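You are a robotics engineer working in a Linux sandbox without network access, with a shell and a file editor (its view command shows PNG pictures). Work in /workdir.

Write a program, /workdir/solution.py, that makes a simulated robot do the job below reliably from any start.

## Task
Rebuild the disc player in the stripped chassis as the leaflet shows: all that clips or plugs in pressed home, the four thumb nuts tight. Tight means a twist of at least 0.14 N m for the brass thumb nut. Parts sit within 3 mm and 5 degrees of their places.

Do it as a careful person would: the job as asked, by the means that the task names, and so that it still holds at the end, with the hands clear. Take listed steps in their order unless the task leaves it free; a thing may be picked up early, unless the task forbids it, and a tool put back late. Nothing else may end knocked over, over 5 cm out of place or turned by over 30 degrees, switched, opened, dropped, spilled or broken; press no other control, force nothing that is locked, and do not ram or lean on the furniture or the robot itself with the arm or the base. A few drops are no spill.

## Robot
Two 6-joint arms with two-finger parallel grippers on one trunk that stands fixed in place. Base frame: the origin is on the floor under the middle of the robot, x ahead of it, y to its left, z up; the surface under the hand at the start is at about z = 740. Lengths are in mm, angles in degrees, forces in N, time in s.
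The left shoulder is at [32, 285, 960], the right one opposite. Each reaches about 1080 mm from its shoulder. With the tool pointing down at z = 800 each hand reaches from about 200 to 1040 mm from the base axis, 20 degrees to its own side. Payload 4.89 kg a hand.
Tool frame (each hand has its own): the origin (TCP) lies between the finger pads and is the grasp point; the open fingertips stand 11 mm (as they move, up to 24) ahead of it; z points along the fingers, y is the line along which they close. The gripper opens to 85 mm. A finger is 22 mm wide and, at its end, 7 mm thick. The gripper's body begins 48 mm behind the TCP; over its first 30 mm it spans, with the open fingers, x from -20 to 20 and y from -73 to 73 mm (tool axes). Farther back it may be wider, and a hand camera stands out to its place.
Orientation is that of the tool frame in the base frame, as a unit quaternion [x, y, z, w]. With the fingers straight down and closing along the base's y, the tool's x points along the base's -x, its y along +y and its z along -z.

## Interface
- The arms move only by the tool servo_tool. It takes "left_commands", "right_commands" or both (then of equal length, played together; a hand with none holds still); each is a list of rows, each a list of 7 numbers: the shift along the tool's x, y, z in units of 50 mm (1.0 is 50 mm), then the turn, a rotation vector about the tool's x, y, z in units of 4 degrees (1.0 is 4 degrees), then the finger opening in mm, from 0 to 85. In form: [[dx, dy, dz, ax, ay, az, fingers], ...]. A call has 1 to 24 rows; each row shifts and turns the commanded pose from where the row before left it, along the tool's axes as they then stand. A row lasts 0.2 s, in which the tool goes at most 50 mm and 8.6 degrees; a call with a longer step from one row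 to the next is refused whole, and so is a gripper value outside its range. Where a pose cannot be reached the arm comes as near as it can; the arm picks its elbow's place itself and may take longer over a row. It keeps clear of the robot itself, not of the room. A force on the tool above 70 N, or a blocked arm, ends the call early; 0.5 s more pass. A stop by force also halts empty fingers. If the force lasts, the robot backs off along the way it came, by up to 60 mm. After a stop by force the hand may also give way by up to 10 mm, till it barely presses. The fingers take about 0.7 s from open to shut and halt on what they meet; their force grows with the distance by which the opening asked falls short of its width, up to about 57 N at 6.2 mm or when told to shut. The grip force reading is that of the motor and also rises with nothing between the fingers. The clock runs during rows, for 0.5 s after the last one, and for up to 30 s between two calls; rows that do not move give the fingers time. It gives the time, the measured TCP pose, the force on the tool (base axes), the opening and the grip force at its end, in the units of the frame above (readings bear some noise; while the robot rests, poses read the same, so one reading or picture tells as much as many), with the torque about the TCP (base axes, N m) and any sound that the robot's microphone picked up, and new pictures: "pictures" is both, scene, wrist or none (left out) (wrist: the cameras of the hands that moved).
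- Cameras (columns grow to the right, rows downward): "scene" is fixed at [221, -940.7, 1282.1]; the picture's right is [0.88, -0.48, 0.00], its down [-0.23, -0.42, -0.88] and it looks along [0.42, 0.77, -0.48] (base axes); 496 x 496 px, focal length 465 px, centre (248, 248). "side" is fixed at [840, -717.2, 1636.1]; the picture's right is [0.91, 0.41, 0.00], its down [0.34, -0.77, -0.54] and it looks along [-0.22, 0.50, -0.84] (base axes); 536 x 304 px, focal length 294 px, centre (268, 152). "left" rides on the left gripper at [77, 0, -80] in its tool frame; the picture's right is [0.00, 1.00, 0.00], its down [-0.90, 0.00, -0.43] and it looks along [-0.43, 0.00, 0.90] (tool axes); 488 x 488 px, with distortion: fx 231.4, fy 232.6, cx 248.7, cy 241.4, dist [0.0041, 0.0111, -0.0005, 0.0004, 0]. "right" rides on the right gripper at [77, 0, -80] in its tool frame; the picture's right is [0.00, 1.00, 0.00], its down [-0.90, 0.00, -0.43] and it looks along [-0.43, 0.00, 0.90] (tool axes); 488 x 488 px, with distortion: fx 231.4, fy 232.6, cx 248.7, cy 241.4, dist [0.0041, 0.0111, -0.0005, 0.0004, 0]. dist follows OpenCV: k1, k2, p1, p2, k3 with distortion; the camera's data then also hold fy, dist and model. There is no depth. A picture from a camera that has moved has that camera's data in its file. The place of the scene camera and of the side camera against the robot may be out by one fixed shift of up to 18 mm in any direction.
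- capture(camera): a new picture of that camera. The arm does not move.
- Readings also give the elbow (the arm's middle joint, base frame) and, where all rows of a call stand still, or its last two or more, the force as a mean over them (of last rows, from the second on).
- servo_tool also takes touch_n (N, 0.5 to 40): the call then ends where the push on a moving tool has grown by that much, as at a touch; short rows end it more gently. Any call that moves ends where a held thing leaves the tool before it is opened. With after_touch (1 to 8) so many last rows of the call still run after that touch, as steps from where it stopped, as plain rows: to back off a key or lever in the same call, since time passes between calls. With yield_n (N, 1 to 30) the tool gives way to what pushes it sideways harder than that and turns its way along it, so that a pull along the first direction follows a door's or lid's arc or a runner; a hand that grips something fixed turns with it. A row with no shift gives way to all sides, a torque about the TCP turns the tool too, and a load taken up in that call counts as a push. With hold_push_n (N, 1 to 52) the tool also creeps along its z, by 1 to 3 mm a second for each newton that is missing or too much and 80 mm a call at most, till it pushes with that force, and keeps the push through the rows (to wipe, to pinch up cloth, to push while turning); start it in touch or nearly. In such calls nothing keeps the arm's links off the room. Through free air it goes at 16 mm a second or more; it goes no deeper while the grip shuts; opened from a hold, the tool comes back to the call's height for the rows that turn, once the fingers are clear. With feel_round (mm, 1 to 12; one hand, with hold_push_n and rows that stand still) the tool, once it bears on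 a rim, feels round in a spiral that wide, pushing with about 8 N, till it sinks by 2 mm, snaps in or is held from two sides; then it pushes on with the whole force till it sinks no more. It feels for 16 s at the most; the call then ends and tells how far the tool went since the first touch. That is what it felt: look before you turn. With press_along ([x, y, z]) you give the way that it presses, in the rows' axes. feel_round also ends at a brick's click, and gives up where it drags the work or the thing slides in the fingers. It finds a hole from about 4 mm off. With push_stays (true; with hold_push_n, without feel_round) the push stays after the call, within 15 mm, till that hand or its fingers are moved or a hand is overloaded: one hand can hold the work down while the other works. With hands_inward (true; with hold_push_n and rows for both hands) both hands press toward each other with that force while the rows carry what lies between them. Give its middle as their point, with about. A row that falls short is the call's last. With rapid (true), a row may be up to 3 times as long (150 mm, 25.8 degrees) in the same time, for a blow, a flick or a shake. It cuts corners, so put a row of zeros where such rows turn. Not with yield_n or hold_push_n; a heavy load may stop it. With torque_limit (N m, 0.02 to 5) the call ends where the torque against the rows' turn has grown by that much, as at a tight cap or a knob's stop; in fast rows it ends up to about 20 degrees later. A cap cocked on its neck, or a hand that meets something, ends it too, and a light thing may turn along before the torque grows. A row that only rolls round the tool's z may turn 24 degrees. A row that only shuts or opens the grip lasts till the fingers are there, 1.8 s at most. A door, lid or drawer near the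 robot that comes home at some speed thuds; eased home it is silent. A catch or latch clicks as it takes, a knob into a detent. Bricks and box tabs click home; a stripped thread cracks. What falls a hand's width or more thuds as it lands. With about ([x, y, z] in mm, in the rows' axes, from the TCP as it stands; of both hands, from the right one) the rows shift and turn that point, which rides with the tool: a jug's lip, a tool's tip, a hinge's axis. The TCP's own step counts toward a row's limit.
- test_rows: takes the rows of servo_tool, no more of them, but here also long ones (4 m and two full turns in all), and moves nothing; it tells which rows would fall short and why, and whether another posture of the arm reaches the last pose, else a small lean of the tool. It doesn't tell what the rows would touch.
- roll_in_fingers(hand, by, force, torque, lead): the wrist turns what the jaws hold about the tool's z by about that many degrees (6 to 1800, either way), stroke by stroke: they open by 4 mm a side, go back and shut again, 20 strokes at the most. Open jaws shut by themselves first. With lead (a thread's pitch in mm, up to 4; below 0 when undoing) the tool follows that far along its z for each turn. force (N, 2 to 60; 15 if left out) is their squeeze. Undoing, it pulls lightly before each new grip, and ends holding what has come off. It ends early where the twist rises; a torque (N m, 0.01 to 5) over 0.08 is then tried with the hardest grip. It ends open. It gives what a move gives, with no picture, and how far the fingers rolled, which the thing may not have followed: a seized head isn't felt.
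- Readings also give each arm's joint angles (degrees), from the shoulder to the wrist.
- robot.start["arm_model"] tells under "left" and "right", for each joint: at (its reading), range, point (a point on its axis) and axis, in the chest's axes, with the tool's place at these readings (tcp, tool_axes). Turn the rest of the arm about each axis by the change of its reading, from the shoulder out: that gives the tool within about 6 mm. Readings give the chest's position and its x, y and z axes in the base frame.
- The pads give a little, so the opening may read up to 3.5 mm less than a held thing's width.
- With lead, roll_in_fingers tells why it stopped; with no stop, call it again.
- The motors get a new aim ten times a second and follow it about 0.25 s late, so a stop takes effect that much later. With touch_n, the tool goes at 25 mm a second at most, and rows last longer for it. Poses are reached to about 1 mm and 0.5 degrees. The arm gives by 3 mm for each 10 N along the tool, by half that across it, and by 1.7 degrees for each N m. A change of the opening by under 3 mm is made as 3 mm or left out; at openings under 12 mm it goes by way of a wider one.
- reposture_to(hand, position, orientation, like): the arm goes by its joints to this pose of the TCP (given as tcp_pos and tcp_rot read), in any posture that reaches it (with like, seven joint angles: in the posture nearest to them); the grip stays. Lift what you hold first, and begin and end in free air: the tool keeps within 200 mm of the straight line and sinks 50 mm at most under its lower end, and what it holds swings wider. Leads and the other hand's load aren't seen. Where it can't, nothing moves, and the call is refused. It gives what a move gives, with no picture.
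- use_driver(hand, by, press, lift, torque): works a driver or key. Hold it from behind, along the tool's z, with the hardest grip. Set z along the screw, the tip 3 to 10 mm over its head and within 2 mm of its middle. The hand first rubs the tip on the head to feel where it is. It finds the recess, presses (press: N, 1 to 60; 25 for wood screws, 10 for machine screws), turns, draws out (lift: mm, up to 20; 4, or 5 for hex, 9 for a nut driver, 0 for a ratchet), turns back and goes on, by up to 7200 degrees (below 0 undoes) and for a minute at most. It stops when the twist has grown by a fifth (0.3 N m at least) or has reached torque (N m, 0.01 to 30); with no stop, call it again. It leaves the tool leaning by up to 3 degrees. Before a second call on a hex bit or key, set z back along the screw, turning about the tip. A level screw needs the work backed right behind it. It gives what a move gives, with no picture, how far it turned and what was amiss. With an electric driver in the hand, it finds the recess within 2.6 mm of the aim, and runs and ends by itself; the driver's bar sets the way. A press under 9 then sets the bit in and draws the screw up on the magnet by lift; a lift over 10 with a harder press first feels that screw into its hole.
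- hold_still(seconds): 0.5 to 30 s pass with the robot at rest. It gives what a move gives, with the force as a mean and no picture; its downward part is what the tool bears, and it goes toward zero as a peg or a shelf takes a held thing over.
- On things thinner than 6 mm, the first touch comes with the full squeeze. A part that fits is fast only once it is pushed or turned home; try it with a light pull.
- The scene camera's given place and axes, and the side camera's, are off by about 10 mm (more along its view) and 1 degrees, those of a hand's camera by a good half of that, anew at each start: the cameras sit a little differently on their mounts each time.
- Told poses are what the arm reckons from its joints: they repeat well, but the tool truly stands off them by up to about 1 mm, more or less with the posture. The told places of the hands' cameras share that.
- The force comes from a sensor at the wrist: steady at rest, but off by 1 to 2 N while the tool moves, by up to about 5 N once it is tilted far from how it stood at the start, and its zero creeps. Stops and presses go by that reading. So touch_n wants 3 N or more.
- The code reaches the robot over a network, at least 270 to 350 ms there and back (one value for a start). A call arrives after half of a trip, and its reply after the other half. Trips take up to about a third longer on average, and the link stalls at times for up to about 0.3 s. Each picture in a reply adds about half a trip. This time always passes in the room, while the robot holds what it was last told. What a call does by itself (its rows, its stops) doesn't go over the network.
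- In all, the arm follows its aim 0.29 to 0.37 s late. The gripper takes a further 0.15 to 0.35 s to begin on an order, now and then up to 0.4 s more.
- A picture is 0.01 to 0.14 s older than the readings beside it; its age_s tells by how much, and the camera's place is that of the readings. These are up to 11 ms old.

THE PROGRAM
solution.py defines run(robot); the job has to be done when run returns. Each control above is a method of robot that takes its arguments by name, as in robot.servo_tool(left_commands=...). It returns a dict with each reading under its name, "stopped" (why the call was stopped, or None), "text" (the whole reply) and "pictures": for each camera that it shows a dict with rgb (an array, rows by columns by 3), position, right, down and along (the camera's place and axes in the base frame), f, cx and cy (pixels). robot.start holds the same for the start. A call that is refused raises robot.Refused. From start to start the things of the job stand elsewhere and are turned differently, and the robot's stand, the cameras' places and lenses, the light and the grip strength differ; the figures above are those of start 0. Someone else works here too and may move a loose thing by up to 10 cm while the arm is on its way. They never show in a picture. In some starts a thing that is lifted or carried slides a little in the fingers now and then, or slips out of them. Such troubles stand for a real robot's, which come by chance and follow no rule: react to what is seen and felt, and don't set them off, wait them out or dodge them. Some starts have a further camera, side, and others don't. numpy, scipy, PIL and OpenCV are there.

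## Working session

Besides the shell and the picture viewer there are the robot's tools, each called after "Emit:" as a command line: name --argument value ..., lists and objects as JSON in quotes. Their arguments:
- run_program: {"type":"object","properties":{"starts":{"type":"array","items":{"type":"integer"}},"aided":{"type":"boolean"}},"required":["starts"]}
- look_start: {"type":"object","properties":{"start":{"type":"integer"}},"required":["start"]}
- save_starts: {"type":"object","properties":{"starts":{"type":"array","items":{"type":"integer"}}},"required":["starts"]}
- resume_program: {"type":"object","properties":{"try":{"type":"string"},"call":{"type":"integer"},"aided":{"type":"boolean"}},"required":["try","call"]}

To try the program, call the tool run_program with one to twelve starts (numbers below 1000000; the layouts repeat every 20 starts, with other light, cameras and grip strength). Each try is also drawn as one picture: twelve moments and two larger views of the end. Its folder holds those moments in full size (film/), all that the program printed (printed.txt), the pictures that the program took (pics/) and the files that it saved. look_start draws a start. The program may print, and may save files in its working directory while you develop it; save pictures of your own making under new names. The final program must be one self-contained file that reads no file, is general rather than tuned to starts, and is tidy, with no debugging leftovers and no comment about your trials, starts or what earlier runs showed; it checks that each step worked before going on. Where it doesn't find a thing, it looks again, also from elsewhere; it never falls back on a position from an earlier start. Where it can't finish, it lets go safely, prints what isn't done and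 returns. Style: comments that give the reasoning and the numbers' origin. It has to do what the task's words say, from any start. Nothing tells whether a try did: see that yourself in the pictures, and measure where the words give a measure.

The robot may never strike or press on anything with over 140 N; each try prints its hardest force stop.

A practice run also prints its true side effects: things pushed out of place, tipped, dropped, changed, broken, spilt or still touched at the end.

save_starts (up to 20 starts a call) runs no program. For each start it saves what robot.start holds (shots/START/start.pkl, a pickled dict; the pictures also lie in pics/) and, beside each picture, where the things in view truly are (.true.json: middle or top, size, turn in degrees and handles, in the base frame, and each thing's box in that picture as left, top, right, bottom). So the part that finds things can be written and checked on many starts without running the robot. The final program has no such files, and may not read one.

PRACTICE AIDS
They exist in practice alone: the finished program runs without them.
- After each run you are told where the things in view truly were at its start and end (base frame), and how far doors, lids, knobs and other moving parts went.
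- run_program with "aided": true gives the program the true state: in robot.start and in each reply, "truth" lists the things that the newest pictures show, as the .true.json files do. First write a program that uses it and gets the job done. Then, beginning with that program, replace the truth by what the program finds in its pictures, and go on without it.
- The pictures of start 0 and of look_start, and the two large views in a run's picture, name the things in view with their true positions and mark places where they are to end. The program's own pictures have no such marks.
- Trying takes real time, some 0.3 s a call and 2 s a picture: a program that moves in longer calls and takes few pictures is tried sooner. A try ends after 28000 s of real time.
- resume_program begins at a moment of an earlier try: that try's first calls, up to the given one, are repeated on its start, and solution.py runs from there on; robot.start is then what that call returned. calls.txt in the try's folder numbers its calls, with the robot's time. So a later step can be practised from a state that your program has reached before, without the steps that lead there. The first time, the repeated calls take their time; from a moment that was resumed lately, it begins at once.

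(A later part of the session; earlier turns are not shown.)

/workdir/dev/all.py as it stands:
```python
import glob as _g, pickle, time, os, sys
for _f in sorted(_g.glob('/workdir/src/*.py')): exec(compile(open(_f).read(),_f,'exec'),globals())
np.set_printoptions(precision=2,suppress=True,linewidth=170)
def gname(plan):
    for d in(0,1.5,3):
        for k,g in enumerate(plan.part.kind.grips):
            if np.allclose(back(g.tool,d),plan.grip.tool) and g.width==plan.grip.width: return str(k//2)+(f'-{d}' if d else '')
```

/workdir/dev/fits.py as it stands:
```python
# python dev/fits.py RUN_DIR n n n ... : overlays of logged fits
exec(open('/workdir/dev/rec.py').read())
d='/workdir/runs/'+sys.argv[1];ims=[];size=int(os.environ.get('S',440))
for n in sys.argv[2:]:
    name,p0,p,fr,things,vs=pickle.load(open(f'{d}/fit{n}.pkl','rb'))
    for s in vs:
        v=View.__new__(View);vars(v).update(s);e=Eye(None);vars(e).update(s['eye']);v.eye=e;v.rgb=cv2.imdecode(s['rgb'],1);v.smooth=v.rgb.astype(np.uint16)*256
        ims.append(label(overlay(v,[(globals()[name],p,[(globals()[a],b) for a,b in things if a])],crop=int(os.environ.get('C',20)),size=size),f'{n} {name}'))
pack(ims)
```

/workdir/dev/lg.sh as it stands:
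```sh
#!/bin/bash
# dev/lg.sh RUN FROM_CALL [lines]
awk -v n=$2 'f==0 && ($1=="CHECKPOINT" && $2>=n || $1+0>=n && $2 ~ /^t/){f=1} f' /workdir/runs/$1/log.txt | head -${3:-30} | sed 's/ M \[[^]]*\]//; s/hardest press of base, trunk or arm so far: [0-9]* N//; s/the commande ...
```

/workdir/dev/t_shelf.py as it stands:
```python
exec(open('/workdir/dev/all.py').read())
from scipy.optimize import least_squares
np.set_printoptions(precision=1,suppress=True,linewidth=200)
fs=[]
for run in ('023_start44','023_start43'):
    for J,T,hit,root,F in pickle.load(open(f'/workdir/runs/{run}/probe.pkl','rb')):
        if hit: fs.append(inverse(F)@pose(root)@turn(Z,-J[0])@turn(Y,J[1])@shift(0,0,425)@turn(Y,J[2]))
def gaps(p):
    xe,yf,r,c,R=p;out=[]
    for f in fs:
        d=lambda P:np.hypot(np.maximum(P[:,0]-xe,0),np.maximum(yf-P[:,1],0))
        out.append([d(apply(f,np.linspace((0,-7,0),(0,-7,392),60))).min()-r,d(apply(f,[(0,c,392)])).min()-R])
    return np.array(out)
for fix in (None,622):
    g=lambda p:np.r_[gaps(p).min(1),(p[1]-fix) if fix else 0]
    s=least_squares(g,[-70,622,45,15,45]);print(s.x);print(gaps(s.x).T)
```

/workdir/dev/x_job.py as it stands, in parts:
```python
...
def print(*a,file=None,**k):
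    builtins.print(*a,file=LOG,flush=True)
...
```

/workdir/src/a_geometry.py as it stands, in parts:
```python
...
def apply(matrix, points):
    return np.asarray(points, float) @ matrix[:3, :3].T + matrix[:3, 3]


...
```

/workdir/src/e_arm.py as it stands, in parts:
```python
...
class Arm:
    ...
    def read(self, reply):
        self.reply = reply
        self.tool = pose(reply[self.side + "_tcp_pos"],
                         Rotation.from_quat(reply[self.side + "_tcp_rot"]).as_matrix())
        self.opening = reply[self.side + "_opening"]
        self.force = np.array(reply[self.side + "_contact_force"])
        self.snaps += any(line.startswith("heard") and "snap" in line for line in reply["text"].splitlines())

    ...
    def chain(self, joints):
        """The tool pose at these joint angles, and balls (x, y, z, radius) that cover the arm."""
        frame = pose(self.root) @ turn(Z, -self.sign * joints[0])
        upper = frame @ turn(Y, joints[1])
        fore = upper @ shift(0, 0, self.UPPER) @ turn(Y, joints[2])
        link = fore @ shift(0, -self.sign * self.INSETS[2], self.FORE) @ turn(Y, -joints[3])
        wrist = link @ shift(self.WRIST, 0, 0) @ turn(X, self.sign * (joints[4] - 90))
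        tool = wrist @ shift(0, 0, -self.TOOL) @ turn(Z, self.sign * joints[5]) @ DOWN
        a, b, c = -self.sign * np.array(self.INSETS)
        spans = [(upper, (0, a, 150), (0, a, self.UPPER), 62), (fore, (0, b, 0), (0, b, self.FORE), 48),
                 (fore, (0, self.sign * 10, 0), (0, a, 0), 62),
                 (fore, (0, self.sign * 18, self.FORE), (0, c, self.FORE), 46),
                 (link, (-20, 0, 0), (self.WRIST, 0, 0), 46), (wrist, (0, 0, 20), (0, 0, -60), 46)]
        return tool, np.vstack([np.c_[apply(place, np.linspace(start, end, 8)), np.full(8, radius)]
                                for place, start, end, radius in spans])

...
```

```bash
cd /workdir; python - <<'E'
import re
s=open('dev/t_shelf.py').read()
s=s.replace("d=lambda P:np.hypot(np.maximum(P[:,0]-xe,0),np.maximum(yf-P[:,1],0))","d=lambda P:np.hypot(np.maximum(P[:,0]-xe,0),np.maximum(yf-P[:,1],0))+np.minimum(np.maximum(P[:,0]-xe,yf-P[:,1]),0)")
s=s.replace("for fix in (None,622)","for fix in (None,622,630)")
open('dev/t_shelf.py','w').write(s)
E
python dev/t_shelf.py
```

```text
[-54.3 783.  186.  202.8  12.3]
[[ 21.7  34.3  36.6  37.8  35.8  29.1  -0.    0.   -0.   35.   29.1  37.9  31.9   6.9  32.8  33.2  32.3  32.6  27.4   8.7  33.2  28.4  33.7  31.7]
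 [ -9.3   1.1   2.9   3.6   0.    2.6  15.8  65.7  66.2   1.4   4.2   4.2  -3.9 -13.8   5.    4.4   2.4   1.6  -5.8  -5.2   4.4  -5.1   5.3   0.1]]
[-32.3 623.1  27.4  28.9  22.2]
[[ 20.4  33.   35.3  36.4  33.   26.3  -2.5  -2.4  -2.5  33.7  26.3  36.6  29.2   5.6  31.5  32.   31.   30.6  25.1   7.3  31.9  26.   32.4  29.1]
 [ -9.4   2.8   5.    6.1   2.5   1.8  18.9  68.8  69.3   3.4   2.9   6.3  -1.3 -22.4   2.2   2.5   1.4   0.9  -5.5   9.7   2.5  -4.4   3.1  -0.6]]
[-35.4 631.3  33.7  24.4  34.9]
[[ 22.4  34.9  37.3  38.4  35.3  28.6  -0.    0.1  -0.   35.6  28.7  38.5  31.5   7.6  33.4  33.9  32.9  32.6  27.5   9.9  33.9  28.5  34.4  31.2]
 [ -9.5   2.8   5.    6.1   2.7   0.9  10.2  60.1  60.6   3.4   1.7   6.3  -0.7 -22.7   2.1   2.4   1.3   0.8  -4.9   1.4   2.4  -3.8   3.   -0.7]]
```

```bash
cd /workdir; cat >> dev/t_shelf.py <<'E'
print()
def gaps(p):
    L,c,R,L0=p;out=[]
    for f in fs:
        d=lambda P:np.hypot(np.maximum(np.abs(P[:,0]+114)-18,0),np.maximum(622-P[:,1],0))
        out.append([d(apply(f,np.linspace((0,-7,0),(0,-7,392),60))).min()-38,d(apply(f,np.linspace((0,c,392-L),(0,c,392-L0),30))).min()-R])
    return np.array(out)
s=least_squares(lambda p:gaps(p).min(1),[60,15,45,0]);print(s.x);print(gaps(s.x).T)
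E
python dev/t_shelf.py | tail -3
```

```text
[ 46.  -50.1 111.   46. ]
[[26.1 21.3 24.2 30.9 30.1 24.2 -1.3 -1.3 -1.2 22.5 24.2 24.9 26.7 29.1 19.8 20.3 26.9 31.2 28.6 12.8 20.3 29.5 20.8 31.2]
 [ 4.8 -2.8 -1.6  1.1  2.6  2.2 -6.1 30.6 27.9 -2.1  2.4 -1.1  1.8 -0.4 -0.7 -2.1 -2.3  1.5  2.  -1.5 -0.4  2.8 -3.   2.7]]
```

```bash
cd /workdir; cat >> dev/t_shelf.py <<'E'
print()
def gaps(L,c,R,L0):
    out=[]
    for f in fs:
        d=lambda P:np.hypot(np.maximum(P[:,0]+96,0),np.maximum(622-P[:,1],0))
        out.append(min(d(apply(f,np.linspace((0,-7,0),(0,-7,392),8))).min()-48,d(apply(f,np.linspace((0,c,392-L),(0,c,392-L0),8))).min()-R))
    return np.array(out)
for p in [(100,12,52,0),(80,12,52,0),(80,14,50,0),(70,14,50,0),(90,14,48,10)]: print(p,gaps(*p))
E
python dev/t_shelf.py | tail -5
```

```text
(100, 12, 52, 0) [-23.8 -11.4  -8.8  -1.9  -2.8  -8.8 -23.1 -10.2 -11.1 -10.5  -8.7  -7.9  -6.1 -37.7 -12.4 -12.1  -6.2  -1.8  -4.2 -18.3 -12.1  -3.2 -11.5  -1.8]
(80, 12, 52, 0) [-23.8 -11.4  -8.8  -1.9  -2.8  -6.6  -9.2 -10.2 -11.1 -10.5  -6.7  -7.9  -5.4 -37.7 -12.4 -12.1  -6.   -1.8  -4.4  -9.8 -12.1  -3.5 -11.5  -1.8]
(80, 14, 50, 0) [-23.8 -11.4  -8.8  -1.9  -2.8  -6.5  -9.2 -10.2 -11.1 -10.5  -6.6  -7.9  -5.4 -37.5 -12.4 -12.   -6.   -1.8  -4.4  -9.3 -12.   -3.5 -11.5  -1.8]
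(70, 14, 50, 0) [-23.8 -11.4  -8.8  -2.1  -2.7  -3.3  -9.2 -10.2 -11.1 -10.5  -3.3  -7.9  -3.4 -37.5 -12.4 -12.   -6.2  -1.7  -3.8  -3.1 -12.   -3.1 -11.5  -1.8]
(90, 14, 48, 10) [-20.3  -8.2  -6.   -0.   -0.9  -6.4 -13.1 -10.2 -11.1  -7.4  -6.5  -4.9  -4.3 -32.9  -8.3  -8.   -4.1   0.2  -2.4 -12.5  -7.7  -1.6  -7.8   0.3]
```

```bash
cd /workdir; python - <<'E'
s=open('src/e_arm.py').read()
s=s.replace("""                 (fore, (0, self.sign * 18, self.FORE), (0, c, self.FORE), 46),
""","""                 (fore, (0, self.sign * 14, self.FORE - 70), (0, self.sign * 14, self.FORE), 50),
                 (fore, (0, 0, self.FORE), (0, c, self.FORE), 46),
""")
open('src/e_arm.py','w').write(s)
E
python dev/sm.py 021_start4{0,1,2,3,4,5,6,7} | cut -c1-700; W=230 dev/lg.sh 021_start43 112 48
```

```text
021_start40 real 1456 cpu 61 | 4tune@125:r2h>r0s 9damp@225:l12m><blocked>>[the arm was stopped on its w]>l12m><blocked>>[the arm was stopped on its w]>l12m><blocked>>[the arm was stopped on its w]>l12m><blocked>>[the arm was stopped on its w]>l12m><blocked>>[the arm was stopped on its w]>l12m><blocked>>[the arm was stopped on its w]>l12m><blocked>>[the arm was stopped on its w]>l12m><blocked>>[the arm was stopped on its w]>l12m><blocked>>[the arm was stopped on its w]>l12m><blocked>>[the arm was stopped on its w]>l12m>l7m>l0s 11thum@307:r0s>[it slipped out of the finger]>r0s RESULT ['thumb nut', 'thumb nut', 'thumb
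021_start41 real 2717 cpu 62 | 4tune@137:r2h>r0s 14thum@328:r2m>r0s RESULT ['thumb nut', 'clamp bridge', 'di
021_start42 real 1728 cpu 54 | 4tune@151:r2h>r0s 7damp@220:l0s>nosink RESULT ['thumb nut', 'thumb nut', 'thumb
021_start43 real 853 cpu 68 | 2swit@76:l0s>[it is not where it was]>l2m><blocked>>[the arm was stopped on its w]>l4m>l0s 3fuse@112:l0s>[it did not go home]>l0s>[the fingers did not close on]>NONE>NONE>NONE RESULT ['fuse', 'tuner', 'cooler', 'damp
021_start44 real 970 cpu 60 | 2swit@74:l3m>l0s 4tune@124:r2h>r0s 7damp@194:l1s><blocked>>[the arm was stopped on its w]>l1s 8damp@213:l7-1.5m>l0s 9damp@238:r12-1.5m>[the arm was stopped on its w]>r12-1.5m>[the arm was stopped on its w]>r12-1.5m>[the arm was stopped on its w]>r12-1.5m>[the arm was stopped on its w]>r12-1.5m>[the arm was stopped on its w]>r12-1.5m>[the arm was stopped on its w]>r12-1.5m>[the arm was stopped on its w]>r12-1.5m>[the arm was stopped on its w]>r12-1.5m>[the arm was stopped on its w]>r12-1.5m>[the arm was stopped on its w]>r12-1.5m>[the arm was stopped on its w]>r12-1.5m>[the arm was stopped on its w]>r12-1.5m>[the arm was stopped on its w]>r12-1.5m>[the arm was st
021_start45 real 2958 cpu 60 | 4tune@128:r2h>r0s 5cool@161:r0s>nosink>nosink 11thum@281:r0s>[it slipped out of the finger]>r0s RESULT ['thumb nut', 'clamp bridge', 'di
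021_start46 real 948 cpu 75 | 3fuse@92:l2-3m>[the fingers did not close on]>l2-3m>[the fingers did not close on]>l2-1.5m>[it slipped out of the finger]>l0s>[it did not go home]>l0s>[the fingers did not close on]>NONE>r0s>[it is not where it was]>r4-3m>r0s>replan>r0s>[the fingers met something]>r1s>[the fingers met something]>r0s>[the fingers met something]>r0s>[it is not where it was]>r0s>[it is not where it was] RESULT ['fuse', 'tuner', 'cooler', 'damp
021_start47 real 1043 cpu 98 | 3fuse@81:l2m>l0s 4tune@124:r2h>r0s>[it is not where it was]>r1s>[it does not show at its seat]>r0s>[it is not where it was]>NONE>NONE>NONE RESULT ['tuner', 'cooler', 'damper', 'da
CHECKPOINT 112 step 3 fuse real 450 cpu 50
PLAN fuse 1.5 left open 17.6 grip 0 -> seat from [175.8,342.3,3.2] z[0.0,-0.0,1.0]
  113 t310 l 12r j85  @ [237.3,341.3,77.5] F [0.7,-0.1,0.2] o 84.8 0.0 
    fit#36 FUSE 2 v d [0.42,0.17,-0.44] [0.0,0.8,-0.7] w 0.53
    fit#37 FUSE 2 v d [0.06,0.0,-0.16] [0.0,0.0,-0.0] w 0.53
   seen True [176.3,342.4,2.6] z[0.0,-0.0,1.0] truth-belief [0.2,-0.5,0.6]
  115 t314 l 3r j18  @ [174.5,342.6,49.0] F [0.7,-0.3,0.7] o 18.0 0.1 
  116 t316 l 5r j18 {'touch_n': 6} @ [175.5,342.4,24.1] F [-0.4,-0.4,0.7] o 18.0 0.2 
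  119 t321 l 3r j0  @ [176.2,342.1,25.0] F [0.0,-0.2,0.2] o 6.0 43.3 
  120 t323 l 5r j0 {'touch_n': 25} @ [176.2,342.4,44.7] F [0.3,-0.2,0.1] o 6.0 42.7 
    fit#38 FUSE 1 v d [-0.07,-0.53,0.1] [0.4,0.0,-0.3] w 0.34
    fit#39 FUSE 1 v d [-0.07,-1.01,-0.58] [1.7,0.0,-0.1] w 0.38
    fit#40 CHASSIS 1 v d [0.18,-0.32,-0.23] [-0.0,-0.0,0.0] w 0.50
    fit#41 MAINS 1 v d [0.15,0.14,0.17] [0.0,0.0,0.0] w 0.51
  123 t332 l 3r j0 {'touch_n': 6} @ [-30.0,138.6,64.1] F [-0.5,-0.6,0.8] o 6.0 42.2 
     off seat hover [-0.2,0.1,8.6] [-0.2,0.1,0.2]
  125 t334 l 3r j0 {'touch_n': 5} @ [-31.3,138.7,61.2] F [-0.7,-0.7,3.4] o 6.0 43.3 
     off seat sunk True [-0.5,-0.2,5.8] [-0.2,0.1,0.2]
  126 t336 l 2r j10  @ [-31.3,138.6,60.8] F [0.9,-0.2,2.4] o 10.0 0.1 
    fit#42 FUSE 1 v d [0.01,0.91,-0.54] [-0.9,-0.0,-1.7] w 0.48
    fit#43 FUSE 1 v d [-0.46,-1.33,1.87] [0.6,-0.0,-1.7] w 0.58
    fit#44 FUSE 1 v d [-0.52,-0.48,0.25] [1.1,-0.0,-1.7] w 0.58
   seated 6.2 truth-belief [-0.3,-1.3,6.3]
  128 t342 l 13r j0  @ [-31.0,137.8,81.6] F [0.2,-0.1,0.7] o 0.0 35.0 
  129 t343 l 3r j0 {'touch_n': 5} @ [-30.6,137.9,69.9] F [0.2,-0.2,0.1] o 0.0 35.9 
  130 t345 l 7r j0 {'touch_n': 5} @ [-30.7,138.0,64.4] F [0.0,-0.4,2.0] o 0.0 36.0 r5 TOUCH
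  131 t347 l 4r j0 {'hold_push_n': 8} @ [-30.7,137.9,64.2] F [-0.5,2.8,8.3] o 0.0 33.7 
  132 t349 l 4r j0 {'hold_push_n': 12} @ [-30.3,138.1,63.7] F [-1.2,3.0,10.7] o 0.0 33.7 
  133 t350 l 4r j0 {'hold_push_n': 16} @ [-30.3,138.1,63.2] F [-2.9,3.9,17.3] o 0.0 34.0 
  134 t352 l 4r j0 {'hold_push_n': 20} @ [-30.3,138.1,63.0] F [-3.5,4.2,19.6] o 0.0 34.3 
  135 t354 l 4r j0 {'hold_push_n': 24} @ [-30.4,138.1,62.1] F [-4.6,5.3,23.7] o 0.0 34.0 
  136 t356 l 4r j0 {'hold_push_n': 28} @ [-30.3,138.1,62.0] F [-6.1,5.7,28.3] o 0.0 34.0 
  137 t358 l 4r j0 {'hold_push_n': 32} @ [-30.3,138.1,61.9] F [-6.9,5.9,31.0] o 0.0 33.3 
  138 t359 l 4r j0 {'hold_push_n': 36} @ [-30.3,138.1,61.8] F [-8.2,6.8,37.8] o 0.0 33.8 
  139 t361 l 4r j0 {'hold_push_n': 40} @ [-30.2,138.1,61.8] F [-9.2,7.4,39.8] o 0.0 33.9 
  140 t363 l 4r j0 {'hold_push_n': 44} @ [-30.1,138.0,61.7] F [-10.2,7.5,44.6] o 0.0 33.6 
  141 t365 l 4r j0 {'hold_push_n': 48} @ [-30.2,138.1,61.7] F [-9.2,7.4,48.6] o 0.0 34.1 
  142 t366 l 4r j0 {'hold_push_n': 52} @ [-30.1,138.0,61.7] F [-9.6,7.4,51.0] o 0.0 34.2 
  144 t370 l 2r j50  @ [-30.7,137.2,69.6] F [-0.1,-0.4,0.9] o 50.0 0.1 
    fit#45 FUSE 1 v d [1.58,-0.57,0.65] [-2.1,-0.1,2.4] w 0.58
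    fit#46 FUSE 1 v d [0.22,-1.28,-0.26] [-2.3,0.1,3.2] w 0.55
    fit#47 FUSE 1 v d [-1.23,-0.09,-1.31] [-0.9,0.0,1.8] w 0.56
   seated 0.7 truth-belief [0.7,-1.3,3.3]
  145 t372 l 2r j0  @ [-30.7,138.5,81.9] F [0.3,-0.5,-0.7] o 0.0 35.5 
  146 t374 l 3r j0 {'touch_n': 5} @ [-30.5,138.4,70.0] F [0.9,-0.1,0.9] o 0.0 35.8 
  147 t376 l 7r j0 {'touch_n': 5} @ [-30.8,138.5,62.8] F [0.3,0.2,1.2] o 0.0 35.7 r7 TOUCH
  148 t378 l 4r j0 {'hold_push_n': 8} @ [-30.8,138.4,62.5] F [-1.7,1.0,7.4] o 0.0 34.7 
  149 t379 l 4r j0 {'hold_push_n': 12} @ [-30.8,138.4,62.4] F [-2.8,1.6,11.6] o 0.0 35.5 
```

```bash
cd /workdir; for r in 40 41 42 44 45 47; do awk '/step 3 fuse/{f=1} /step 4 tuner/{f=0} f' runs/021_start$r/log.txt | grep -v "fit#" | sed 's/ M \[[^]]*\]//; s/hardest press of base, trunk or arm so far: [0-9]* N//' | awk '/sunk/{f=1} f' | cut -c1-150 | grep -v "j0  @\|j50" | tail -9; echo; done; W=150 dev/lg.sh 021_start43 150 40 | grep -v hold_push; python dev/fits.py 021_start43 39 44 47
```

```text
  116 t317 l 4r j0 {'hold_push_n': 12} @ [-30.5,137.1,63.1] F [-3.1,1.9,11.6] o 0.0 39.1 
  117 t319 l 4r j0 {'hold_push_n': 16} @ [-30.5,137.5,61.8] F [-3.4,5.2,15.3] o 0.0 39.2 
  118 t321 l 4r j0 {'hold_push_n': 20} @ [-30.4,137.5,61.5] F [-4.1,5.0,19.2] o 0.0 38.8 
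  119 t323 l 4r j0 {'hold_push_n': 24} @ [-30.4,137.5,61.5] F [-5.6,6.5,26.7] o 0.0 38.5 
  120 t325 l 4r j0 {'hold_push_n': 28} @ [-30.4,137.5,61.4] F [-3.8,5.3,27.8] o 0.0 38.6 
  121 t326 l 4r j0 {'hold_push_n': 32} @ [-30.4,137.5,61.4] F [-4.6,6.2,33.4] o 0.0 39.0 
  122 t328 l 4r j0 {'hold_push_n': 36} @ [-30.3,137.4,61.4] F [-4.4,5.8,33.7] o 0.0 38.9 
  123 t330 l 4r j0 {'hold_push_n': 40} @ [-30.3,137.0,60.0] F [-0.7,0.3,3.2] o 0.0 38.9 heard: snap | r4 the force on the tool passed its limit at 70 
   seated -0.1 truth-belief [-0.7,-0.8,0.1]

  128 t326 l 4r j0 {'hold_push_n': 24} @ [-31.1,137.9,60.5] F [-6.5,2.7,23.7] o 0.0 41.6 
  129 t328 l 4r j0 {'hold_push_n': 28} @ [-31.0,137.8,60.4] F [-7.7,3.5,28.3] o 0.0 41.9 
  130 t329 l 4r j0 {'hold_push_n': 32} @ [-30.9,137.8,60.4] F [-8.1,3.7,31.1] o 0.0 41.8 
  131 t331 l 4r j0 {'hold_push_n': 36} @ [-30.8,137.7,60.4] F [-9.2,4.4,35.6] o 0.0 41.4 
  132 t333 l 4r j0 {'hold_push_n': 40} @ [-30.9,137.4,60.5] F [-8.6,6.5,40.2] o 0.0 41.6 
  133 t335 l 4r j0 {'hold_push_n': 44} @ [-30.8,137.5,60.5] F [-7.5,5.5,44.1] o 0.0 41.5 
  134 t337 l 4r j0 {'hold_push_n': 48} @ [-30.8,137.4,60.4] F [-8.0,5.8,46.6] o 0.0 42.1 
  135 t338 l 4r j0 {'hold_push_n': 52} @ [-30.7,137.3,60.4] F [-9.0,6.5,51.2] o 0.0 42.0 
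   seated 0.5 truth-belief [1.0,0.2,0.6]

  142 t352 l 4r j0 {'hold_push_n': 20} @ [-31.2,137.7,62.2] F [-4.6,2.1,19.4] o 0.0 41.5 
  143 t354 l 4r j0 {'hold_push_n': 24} @ [-31.2,137.7,62.2] F [-5.8,2.6,24.6] o 0.0 40.9 
  144 t356 l 4r j0 {'hold_push_n': 28} @ [-31.1,137.6,62.1] F [-7.1,3.1,29.3] o 0.0 40.9 
  145 t357 l 4r j0 {'hold_push_n': 32} @ [-31.0,137.6,62.0] F [-7.8,3.7,31.7] o 0.0 40.7 
  146 t359 l 4r j0 {'hold_push_n': 36} @ [-31.0,137.6,62.0] F [-5.8,2.9,33.8] o 0.0 41.5 
  147 t361 l 4r j0 {'hold_push_n': 40} @ [-31.0,137.6,61.9] F [-6.9,3.4,38.8] o 0.0 41.0 
  148 t362 l 4r j0 {'hold_push_n': 44} @ [-30.9,137.4,61.7] F [-8.2,3.8,43.5] o 0.0 40.7 
  149 t364 l 4r j0 {'hold_push_n': 48} @ [-30.6,137.5,60.4] F [-8.2,6.7,48.0] o 0.0 41.4 heard: snap
   seated 0.6 truth-belief [1.1,-0.1,0.9]

     off seat sunk True [-0.1,-0.6,7.0] [0.1,0.0,-0.1]
  115 t323 l 2r j10  @ [-31.5,138.7,61.3] F [0.3,-0.4,0.5] o 10.1 0.1 
   seated 5.2 truth-belief [0.4,0.1,5.3]
  118 t330 l 3r j0 {'touch_n': 5} @ [-31.5,137.8,70.6] F [0.0,-0.4,0.3] o 0.0 38.9 
  119 t332 l 7r j0 {'touch_n': 5} @ [-31.6,137.6,63.5] F [0.1,0.0,0.1] o 0.0 38.3 r7 TOUCH
  120 t334 l 4r j0 {'hold_push_n': 8} @ [-31.0,137.7,62.8] F [0.9,-1.4,6.4] o 0.0 38.1 
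  121 t336 l 4r j0 {'hold_push_n': 12} @ [-30.8,137.7,62.4] F [-0.4,-0.8,11.1] o 0.0 37.4 
  122 t337 l 4r j0 {'hold_push_n': 16} @ [-30.9,137.7,60.3] F [-0.9,0.1,13.8] o 0.0 38.1 heard: snap
   seated -0.0 truth-belief [0.4,0.1,1.3]

  119 t312 l 4r j0 {'hold_push_n': 24} @ [-32.0,136.8,61.0] F [-6.0,2.8,23.0] o 0.0 45.5 
  120 t314 l 4r j0 {'hold_push_n': 28} @ [-32.0,136.8,60.9] F [-7.2,3.7,27.5] o 0.0 45.3 
  121 t315 l 4r j0 {'hold_push_n': 32} @ [-31.9,136.7,60.8] F [-8.2,3.7,31.8] o 0.0 45.5 
  122 t317 l 4r j0 {'hold_push_n': 36} @ [-31.9,136.7,60.8] F [-9.6,4.5,36.2] o 0.0 45.7 
  123 t319 l 4r j0 {'hold_push_n': 40} @ [-31.9,136.7,60.8] F [-7.8,3.5,40.0] o 0.0 45.8 
  124 t320 l 4r j0 {'hold_push_n': 44} @ [-31.6,136.7,60.7] F [-8.6,3.8,44.4] o 0.0 46.0 
  125 t322 l 4r j0 {'hold_push_n': 48} @ [-31.5,136.7,60.7] F [-9.5,4.1,46.9] o 0.0 45.8 
  126 t324 l 4r j0 {'hold_push_n': 52} @ [-31.4,136.7,60.6] F [-10.6,4.5,51.2] o 0.0 45.8 
   seated 0.9 truth-belief [1.1,-1.2,0.9]

  115 t345 l 4r j0 {'hold_push_n': 24} @ [-35.8,137.7,62.4] F [-3.7,2.1,23.3] o 0.0 40.8 
  116 t347 l 4r j0 {'hold_push_n': 28} @ [-35.8,137.6,62.3] F [-5.0,2.5,27.8] o 0.0 40.7 
  117 t348 l 4r j0 {'hold_push_n': 32} @ [-35.8,137.6,62.2] F [-5.9,3.3,32.4] o 0.0 40.9 
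  118 t350 l 4r j0 {'hold_push_n': 36} @ [-35.7,137.6,62.2] F [-7.3,3.8,37.4] o 0.0 41.1 
  119 t352 l 4r j0 {'hold_push_n': 40} @ [-35.7,137.5,62.3] F [-7.6,4.2,39.5] o 0.0 41.2 
  120 t354 l 4r j0 {'hold_push_n': 44} @ [-35.6,137.5,62.2] F [-9.1,4.9,44.0] o 0.0 40.8 
  121 t356 l 4r j0 {'hold_push_n': 48} @ [-35.5,137.4,62.2] F [-9.5,5.3,46.8] o 0.0 41.3 
  122 t357 l 4r j0 {'hold_push_n': 52} @ [-35.5,137.3,62.1] F [-10.6,5.8,51.4] o 0.0 40.6 
   seated 0.2 truth-belief [0.5,0.7,0.8]

  161 t400 l 2r j50  @ [-30.6,138.7,68.6] F [-0.4,0.6,-0.6] o 50.4 0.0 
    fit#48 FUSE 1 v d [2.03,-0.7,0.85] [-1.8,-0.0,2.1] w 0.57
    fit#49 FUSE 1 v d [0.84,-0.44,-0.49] [-1.8,-0.0,2.1] w 0.52
    fit#50 FUSE 1 v d [-0.66,-0.01,-1.28] [-1.3,0.0,1.5] w 0.55
   seated 0.9 truth-belief [0.7,-1.3,2.3]
  162 t401 l 2r j0  @ [-31.1,138.1,82.5] F [0.8,-0.1,-0.6] o 0.0 34.8 
  163 t403 l 3r j0 {'touch_n': 5} @ [-31.3,138.0,70.5] F [0.4,-0.5,0.6] o 0.0 34.9 
  164 t405 l 7r j0 {'touch_n': 5} @ [-31.2,137.8,62.5] F [0.4,-0.4,1.1] o 0.0 34.6 r7 TOUCH
  177 t428 l 1r j0  @ [-30.1,137.5,60.0] F [-3.6,1.2,24.4] o 0.0 33.5 heard: snap
  178 t430 l 2r j50  @ [-31.2,137.8,69.1] F [0.7,0.1,0.1] o 50.0 0.1 
fuse: it did not go home
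  179 t432 l 7r j50 {'touch_n': 20} @ [-30.9,137.8,99.3] F [0.1,0.0,0.5] o 50.0 0.0 
PLAN fuse 1.8 left open 17.6 grip 0 -> seat from [-31.0,138.1,33.9] z[0.0,0.0,1.0]
  180 t436 l 13r j85  @ [-30.9,78.0,110.6] F [0.4,0.2,-0.1] o 85.2 0.1 
    fit#51 FUSE 2 v d [1.4,-0.16,0.47] [1.8,0.0,-0.5] w 0.65
    fit#52 FUSE 2 v d [-0.01,0.05,0.14] [0.3,-0.0,-0.0] w 0.65
   seen True [-29.6,138.0,34.5] z[0.0,0.0,1.0] truth-belief [0.3,-1.2,-0.2]
  182 t440 l 3r j18  @ [-29.3,137.6,81.6] F [0.3,-0.6,0.0] o 17.2 0.1 
```

View /workdir/view/a.png

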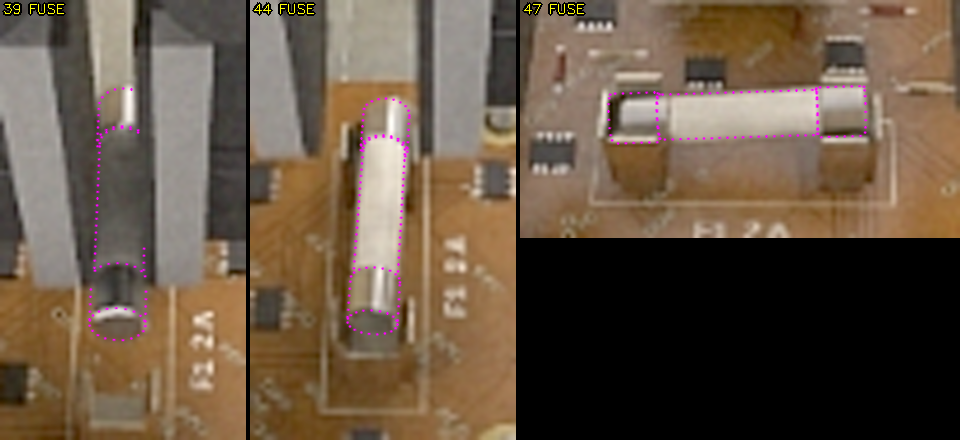

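```bash
cd /workdir; W=170 dev/lg.sh 021_start47 124 75 | grep -v "hold_push_n': [123][0-9]} .* o [0-9. ]*$"
```

```text
  124 t361 l 2r j50  @ [-36.3,138.3,69.2] F [-0.5,0.3,0.5] o 50.5 0.0 heard: snap
    fit#38 FUSE 1 v d [1.26,-0.02,0.18] [0.0,-0.0,-0.1] w 0.50
    fit#39 FUSE 1 v d [-0.22,0.6,-0.55] [-0.1,-0.0,0.1] w 0.48
    fit#40 FUSE 1 v d [-1.09,-0.79,-2.07] [0.0,0.0,0.1] w 0.48
   seated 0.2 truth-belief [0.5,0.7,0.8]
CHECKPOINT 124 step 4 tuner real 589 cpu 53
PLAN tuner 3.5 right open 63 grip 2 -> holder from [67.6,-348.1,6.2] z[0.4,-0.9,-0.0]
  126 t370 r 21r j85  @ [137.9,-374.7,59.3] F [-0.1,0.2,1.1] o 85.2 0.1 
    fit#41 TUNER 2 v d [0.35,0.75,-0.61] [5.4,1.1,-0.2] w 0.43
    fit#42 TUNER 2 v d [-0.01,0.07,-0.17] [0.6,-0.0,-0.1] w 0.43
    fit#43 TUNER 2 v d [0.71,0.95,-0.61] [3.2,0.6,-0.9] w 0.15
    fit#44 TUNER 2 v d [-0.1,0.16,-0.3] [3.3,3.2,-0.4] w 0.14
   seen True [67.9,-347.3,5.4] z[0.4,-0.9,-0.1] truth-belief [1.3,-1.6,1.4]
  128 t374 r 3r j63  @ [81.2,-381.6,35.7] F [-0.6,0.7,1.2] o 63.2 0.0 
  129 t376 r 6r j63 {'touch_n': 6} @ [75.2,-364.7,22.2] F [0.2,0.0,2.5] o 63.2 0.3 r6 TOUCH
  134 t383 r 3r j0  @ [73.6,-364.7,23.3] F [-0.2,-1.1,10.6] o 51.1 50.5 
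  135 t385 r 4r j0 {'touch_n': 25} @ [73.3,-362.8,39.5] F [0.0,0.6,0.2] o 51.1 50.6 
    fit#45 TUNER 1 v d [0.12,0.24,0.49] [0.2,-0.3,0.2] w 0.35
    fit#46 TUNER 1 v d [0.22,2.24,-0.64] [1.8,-0.7,0.5] w 0.46
  138 t395 r 3r j0 {'touch_n': 6} @ [90.5,-333.1,43.5] F [-0.3,0.2,1.3] o 51.1 50.5 
     off seat hover [0.2,0.2,8.7] [0.1,-0.1,-0.1]
  140 t398 r 7r j0 {'touch_n': 5} @ [89.9,-331.4,38.5] F [0.6,0.9,1.9] o 51.1 50.8 r6 TOUCH
  141 t416 r 4r j0 {'hold_push_n': 10, 'feel_round': 3} @ [89.1,-337.3,34.0] F [2.7,1.5,8.7] o 51.1 49.3 the right tool went since the first touch: [-1.0, -5.9, -3.1]
     off seat sunk True [-0.7,-4.7,-0.9] [0.2,0.2,-2.0]
  142 t418 r 2r j56  @ [89.0,-337.3,34.0] F [-0.8,0.5,0.8] o 55.5 0.0 
PLAN tuner 2.0 right open 23.6 grip 0 -> seat from [90.0,-312.0,18.0] z[0.0,-0.0,1.0]
  144 t424 r 17r j85  @ [141.8,-312.0,108.7] F [-0.1,-0.4,0.5] o 85.2 0.1 
    fit#47 TUNER 2 v d [0.29,-1.65,-0.18] [4.0,-2.5,0.1] w 0.24
    fit#48 TUNER 2 v d [0.28,-0.02,-0.25] [0.1,-1.3,0.0] w 0.24
    fit#49 TUNER 2 v d [-0.21,-2.62,-0.29] [0.7,-1.6,0.3] w 0.21
    fit#50 TUNER 2 v d [0.13,-0.04,-0.28] [-0.0,-0.9,-0.2] w 0.22
tuner: it is not where it was
  146 t429 r 6r j85 {'touch_n': 20} @ [81.3,-311.1,113.4] F [0.8,0.1,0.4] o 85.2 0.1 
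   look_round ['[88.9,-319.9,17.3] z[0.0,-0.3,0.9]']
PLAN tuner 2.6 right open 63 grip 1 -> seat from [88.9,-319.9,17.3] z[0.0,-0.3,0.9]
    fit#51 TUNER 2 v d [0.35,1.1,0.12] [5.0,-0.3,-0.1] w 0.43
    fit#52 TUNER 2 v d [0.01,0.05,0.08] [0.2,-0.1,0.0] w 0.43
    fit#53 TUNER 2 v d [0.71,-1.0,1.49] [-0.8,-5.4,-0.3] w 0.25
    fit#54 TUNER 2 v d [0.02,-0.02,0.28] [-0.2,-0.6,0.2] w 0.25
   seen True [89.3,-318.7,17.5] z[0.0,-0.4,0.9] truth-belief [1.0,0.9,1.3]
  153 t448 r 3r j63  @ [89.3,-300.3,62.9] F [0.7,0.3,0.5] o 63.2 0.1 
  154 t450 r 5r j63 {'touch_n': 6} @ [89.7,-309.4,39.3] F [0.8,-0.6,0.8] o 63.2 0.1 
  155 t452 r 3r j0  @ [89.3,-309.0,39.6] F [-0.2,0.3,3.9] o 50.8 50.5 
  156 t454 r 4r j0 {'touch_n': 25} @ [89.1,-309.1,59.2] F [1.2,0.2,-0.4] o 50.8 50.2 
    fit#55 TUNER 1 v d [0.01,-0.11,-0.04] [1.9,0.1,0.1] w 0.52
    fit#56 TUNER 1 v d [0.01,-2.02,-0.55] [-4.4,0.1,0.1] w 0.75
    fit#57 CHASSIS 1 v d [-0.53,-0.38,-0.33] [0.0,-0.0,0.1] w 0.54
    fit#58 DECODER 1 v d [0.23,-0.17,0.01] [-0.0,0.0,-0.0] w 0.40
  158 t460 r 2r j0 {'touch_n': 6} @ [23.6,-139.6,71.0] F [1.6,0.7,0.4] o 50.8 50.3 
     off seat hover [0.6,-0.3,8.3] [0.1,-0.2,-0.0]
  163 t467 r 4r j0 {'touch_n': 5} @ [23.2,-140.9,65.3] F [1.9,0.1,0.8] o 50.8 50.0 r4 TOUCH
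     off seat sunk True [0.1,-1.0,5.1] [0.1,-0.2,-0.0]
  164 t469 r 2r j56  @ [23.2,-140.9,65.3] F [2.0,0.5,0.9] o 55.5 0.1 
    fit#59 TUNER 1 v d [0.17,-1.83,0.11] [3.6,-1.0,0.4] w 0.35
    fit#60 TUNER 1 v d [-0.83,-1.19,0.8] [2.5,-0.5,0.2] w 0.34
   seated 0.1 truth-belief [1.0,-4.5,4.4]
  166 t474 r 10r j0  @ [18.6,-157.9,106.5] F [0.0,0.4,-0.1] o 0.0 41.6 
  167 t476 r 3r j0 {'touch_n': 5} @ [19.1,-157.8,93.6] F [0.5,-0.2,0.7] o 0.0 40.5 
  168 t478 r 8r j0 {'touch_n': 5} @ [19.4,-157.7,84.6] F [0.2,-0.5,1.1] o 0.0 40.4 r8 TOUCH
  169 t480 r 4r j0 {'hold_push_n': 8} @ [19.3,-157.6,84.5] F [-2.1,-0.6,7.5] o 0.0 41.0 
  177 t494 r 4r j0 {'hold_push_n': 40} @ [19.7,-157.6,84.0] F [-5.5,-0.4,39.4] o 0.0 40.7 
  178 t496 r 4r j0 {'hold_push_n': 44} @ [19.7,-157.6,84.0] F [-6.6,-0.6,44.3] o 0.0 40.4 
  179 t498 r 4r j0 {'hold_push_n': 48} @ [19.8,-157.6,83.9] F [-7.4,-0.7,46.3] o 0.0 40.5 
  180 t500 r 4r j0 {'hold_push_n': 52} @ [19.8,-157.5,83.9] F [-8.6,-1.2,51.6] o 0.0 40.7 
  182 t503 r 2r j50  @ [19.2,-157.9,91.1] F [0.2,-0.1,-0.3] o 50.5 0.1 
    fit#61 TUNER 1 v d [0.3,-1.45,-1.39] [1.7,-0.2,0.4] w 0.20
    fit#62 TUNER 1 v d [-1.85,0.12,1.07] [1.6,-0.9,-0.4] w 0.24
tuner: it does not show at its seat
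```

```bash
cd /workdir; W=170 dev/lg.sh 021_start47 183 24 | head -24; python dev/fits.py 021_start47 46 48 56 59 62
```

```text
  183 t506 r 6r j50 {'touch_n': 20} @ [19.0,-157.7,121.8] F [0.4,-0.1,-0.1] o 50.5 0.0 
  184 t509 r 13r j85  @ [13.0,-218.8,115.1] F [0.0,0.3,-0.8] o 85.2 0.0 
   look_round ['[-98.7,-154.9,2.9] z[-0.3,0.2,0.9]']
PLAN tuner 3.7 right open 23.6 grip 0 -> seat from [-98.7,-154.9,2.9] z[-0.3,0.2,0.9]
    fit#63 TUNER 2 v d [-2.77,-0.02,-0.65] [1.1,-3.4,-5.4] w 0.19
    fit#64 TUNER 2 v d [-0.09,0.17,-0.27] [-0.3,0.3,-0.5] w 0.19
    fit#65 TUNER 2 v d [-1.27,0.16,-0.55] [0.0,-2.8,-0.2] w 0.08
    fit#66 TUNER 2 v d [0.14,0.0,-0.32] [-0.2,-0.2,-0.1] w 0.09
tuner: it is not where it was
  190 t526 r 6r j85 {'touch_n': 20} @ [-127.5,-132.0,93.8] F [0.6,-0.1,0.9] o 85.2 0.0 
   look_round [False]
PLAN tuner None
   look_round [False]
   look_round [False]
   look_again [('tuner', False)]
PLAN tuner None
   look_round [False]
   look_round [False]
   look_again [('tuner', False)]
PLAN tuner None
GAVE UP Traceback (most recent call last):
  File "<string>", line 37, in run
  File "/workdir/src/j_job.py", line 82, in work
    self.carry_out(step)
```

View /workdir/view/a.png

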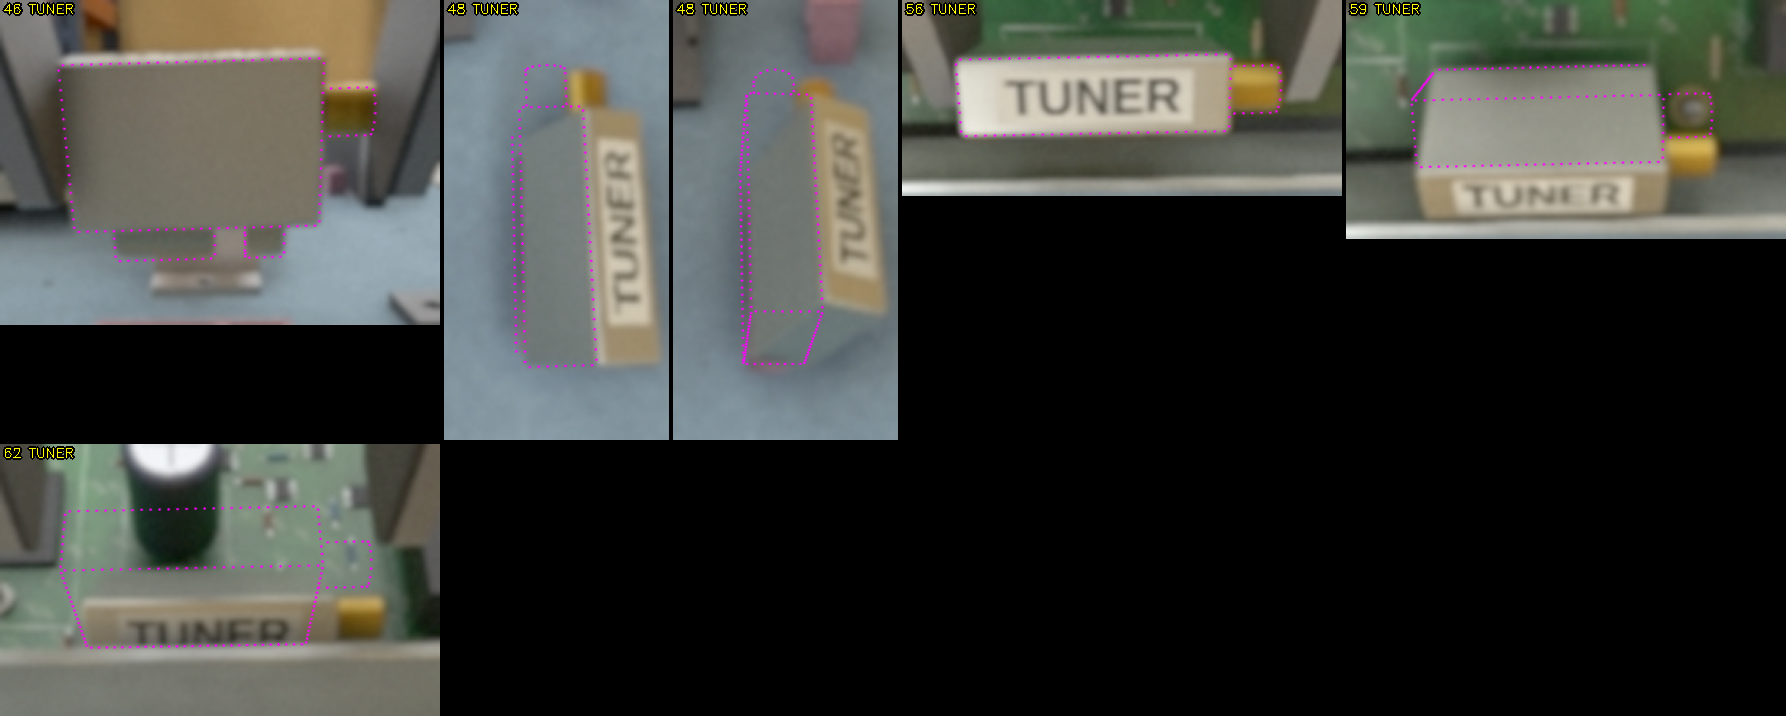

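```bash
cd /workdir; W=200 dev/lg.sh 021_start45 161 48 | grep -v "hold_push_n': [123][0-9]} .* o [0-9. ]*$"; for r in 0 1 2 3 4 5 6 7; do echo -n "4$r: "; awk '/^CHECKPOINT/{s=$4} /fit#.* CHASSIS/{printf "%s%s%s ", s, $6, $7}' runs/021_start4$r/log.txt | sed 's/\[-\?0.0,-\?0.0,/[/g; s/\([0-9]\.[0-9]\)[0-9]/\1/g' | tr ' ' '\n' | awk -F'[][,]' '($2*$2+$3*$3>1)||($6*$6>0.05)' | tr '\n' ' '; echo; done
```

```text
CHECKPOINT 161 step 5 cooler real 616 cpu 42
PLAN cooler 1.0 right open 42 grip 0 -> seat from [86.9,-238.1,10.5] z[0.0,0.0,1.0]
  162 t402 r 9r j85  @ [146.9,-237.7,87.2] F [-1.0,0.1,0.8] o 85.1 0.1 
    fit#56 COOLER 2 v d [0.35,-0.53,0.39] [0.7,-0.4,0.2] w 0.64
    fit#57 COOLER 2 v d [0.0,-0.0,0.05] [-0.0,0.0,-0.0] w 0.64
   seen True [87.2,-238.7,10.9] z[-0.0,0.0,1.0] truth-belief [-0.6,-0.4,-0.2]
  164 t406 r 3r j42  @ [87.6,-238.7,58.1] F [-0.7,0.3,0.5] o 42.3 0.0 
  165 t408 r 5r j42 {'touch_n': 6} @ [87.5,-238.6,33.1] F [-0.3,0.4,0.3] o 42.3 0.0 
  166 t410 r 3r j0  @ [87.6,-238.6,33.4] F [-0.6,0.5,0.5] o 30.0 56.2 
  167 t412 r 4r j0 {'touch_n': 25} @ [87.4,-238.5,52.7] F [-0.8,0.4,-0.1] o 30.0 55.5 
    fit#58 COOLER 1 v d [-0.73,0.15,-0.57] [-0.0,0.8,-0.1] w 0.52
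    fit#59 COOLER 1 v d [0.33,0.23,-3.16] [-0.0,-0.6,-0.2] w 0.57
    fit#60 CHASSIS 1 v d [0.3,0.25,0.07] [0.0,-0.0,-0.1] w 0.54
    fit#61 DECODER 1 v d [0.11,-0.1,-0.07] [0.0,0.0,-0.0] w 0.52
  169 t418 r 3r j0 {'touch_n': 6} @ [-24.6,-126.8,71.1] F [-2.1,0.8,0.6] o 30.0 55.8 
     off seat hover [-0.2,0.1,9.9] [0.1,0.2,0.1]
  170 t420 r 7r j0 {'touch_n': 5} @ [-24.9,-127.1,65.5] F [-1.1,0.5,1.3] o 30.0 55.1 r6 TOUCH
  171 t426 r 4r j0 {'hold_push_n': 10, 'feel_round': 3} @ [-26.6,-128.4,65.8] F [-0.8,0.8,1.8] o 30.0 55.3 the right tool went since the first touch: [-1.7, -1.3, 0.7] | r4 it sank and bears again, or
  172 t427 r 5r j0 {'touch_n': 5} @ [-26.7,-128.3,65.8] F [-0.3,1.2,2.0] o 30.0 55.5 r4 TOUCH
  173 t445 r 4r j0 {'hold_push_n': 10, 'feel_round': 3} @ [-23.9,-130.4,65.4] F [-7.4,4.0,8.7] o 30.0 55.7 the right tool went since the first touch: [2.6, -2.3, 0.0]
  174 t446 r 5r j0 {'touch_n': 5} @ [-23.6,-130.5,65.6] F [-3.4,4.3,2.8] o 30.0 55.6 r3 TOUCH
     off seat sunk False [0.8,-3.6,4.4] [2.0,-0.1,0.1]
    fit#62 COOLER 1 v d [0.05,0.02,-0.37] [-0.0,0.3,-0.0] w 0.52
    fit#63 COOLER 1 v d [1.05,0.07,-2.45] [0.0,-0.2,-0.1] w 0.54
    fit#64 CHASSIS 1 v d [1.18,-2.36,0.1] [0.0,-0.0,0.6] w 0.55
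    fit#65 DECODER 1 v d [0.25,-0.0,-0.21] [-0.0,0.0,0.0] w 0.49
  177 t452 r 3r j0 {'touch_n': 6} @ [-20.0,-131.7,72.3] F [-0.3,0.2,0.8] o 30.0 56.1 r3 TOUCH
     off seat hover [0.4,-0.2,10.7] [-0.1,-0.8,-0.4]
  182 t458 r 8r j0 {'touch_n': 5} @ [-21.6,-129.7,72.2] F [0.4,1.0,1.0] o 30.0 55.6 r3 TOUCH
  183 t462 r 4r j0 {'hold_push_n': 10, 'feel_round': 3} @ [-22.8,-129.7,65.2] F [-0.4,0.4,2.2] o 30.0 56.1 the right tool went since the first touch: [-0.9, 0.1, -6.9] | r4 it sank and bears again, or
  184 t464 r 4r j0 {'touch_n': 5} @ [-22.8,-129.7,65.3] F [-0.2,0.5,1.4] o 30.0 55.6 r3 TOUCH
  185 t470 r 4r j0 {'hold_push_n': 10, 'feel_round': 3} @ [-23.9,-129.9,65.7] F [0.8,1.1,3.0] o 30.0 55.8 the right tool went since the first touch: [-1.4, -0.2, 0.6] | r4 it sank and bears again, or 
  186 t471 r 5r j0 {'touch_n': 5} @ [-23.8,-129.9,65.7] F [0.2,0.4,2.3] o 30.0 55.7 r4 TOUCH
     off seat sunk False [-2.0,-0.3,4.2] [0.0,-1.0,0.6]
    fit#66 COOLER 1 v d [0.22,0.02,-0.35] [0.0,0.0,0.0] w 0.53
    fit#67 COOLER 1 v d [0.95,0.08,-1.93] [0.1,-0.7,-0.0] w 0.55
    fit#68 CHASSIS 1 v d [0.06,-0.13,-0.12] [0.0,-0.0,-0.0] w 0.56
    fit#69 DECODER 1 v d [-0.03,-0.0,-0.06] [0.0,0.0,-0.0] w 0.52
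  189 t476 r 3r j0 {'touch_n': 6} @ [-22.4,-129.8,70.6] F [-1.6,0.5,1.7] o 30.0 55.6 
     off seat hover [-0.4,-0.1,8.9] [0.1,0.1,0.3]
  190 t478 r 7r j0 {'touch_n': 5} @ [-22.7,-129.7,65.3] F [-1.3,0.5,2.1] o 30.0 56.0 r6 TOUCH
  191 t496 r 4r j0 {'hold_push_n': 10, 'feel_round': 3} @ [-26.8,-129.4,65.2] F [-0.7,-2.7,3.1] o 30.0 56.2 the right tool went since the first touch: [-4.1, 0.4, 0.1]
  192 t497 r 4r j0 {'touch_n': 5} @ [-26.6,-129.3,65.3] F [-1.5,-2.1,2.4] o 30.0 56.1 r3 TOUCH
  193 t508 r 4r j0 {'hold_push_n': 10, 'feel_round': 3} @ [-28.8,-130.3,65.1] F [-4.1,1.8,1.0] o 30.0 55.7 the right tool went since the first touch: [-2.4, -0.9, 0.1] | r4 it sank and bears again, or
     off seat sunk True [-6.8,-0.6,3.4] [0.9,1.5,-1.4]
  196 t513 r 4r j0 {'hold_push_n': 22} @ [-29.0,-130.0,63.7] F [-10.8,1.2,21.8] o 30.0 55.4 heard: snap
40: 1[0.5,-0.9,-0.5][-0.1] 
41: 
42: 1[0.7,-1.0,-0.0][-0.0] 
43: 
44: 6[0.2,-0.5,-0.7][-0.3] 
45: 5[1.1,-2.3,0.1][0.6] 6[-2.4,-1.9,-0.1][-0.3] 7[-1.5,0.4,-0.0][-0.7] 
46: 1[-0.7,-1.0,-0.6][-0.2] 
47: 3[-2.6,0.9,0.0][0.8] 
```

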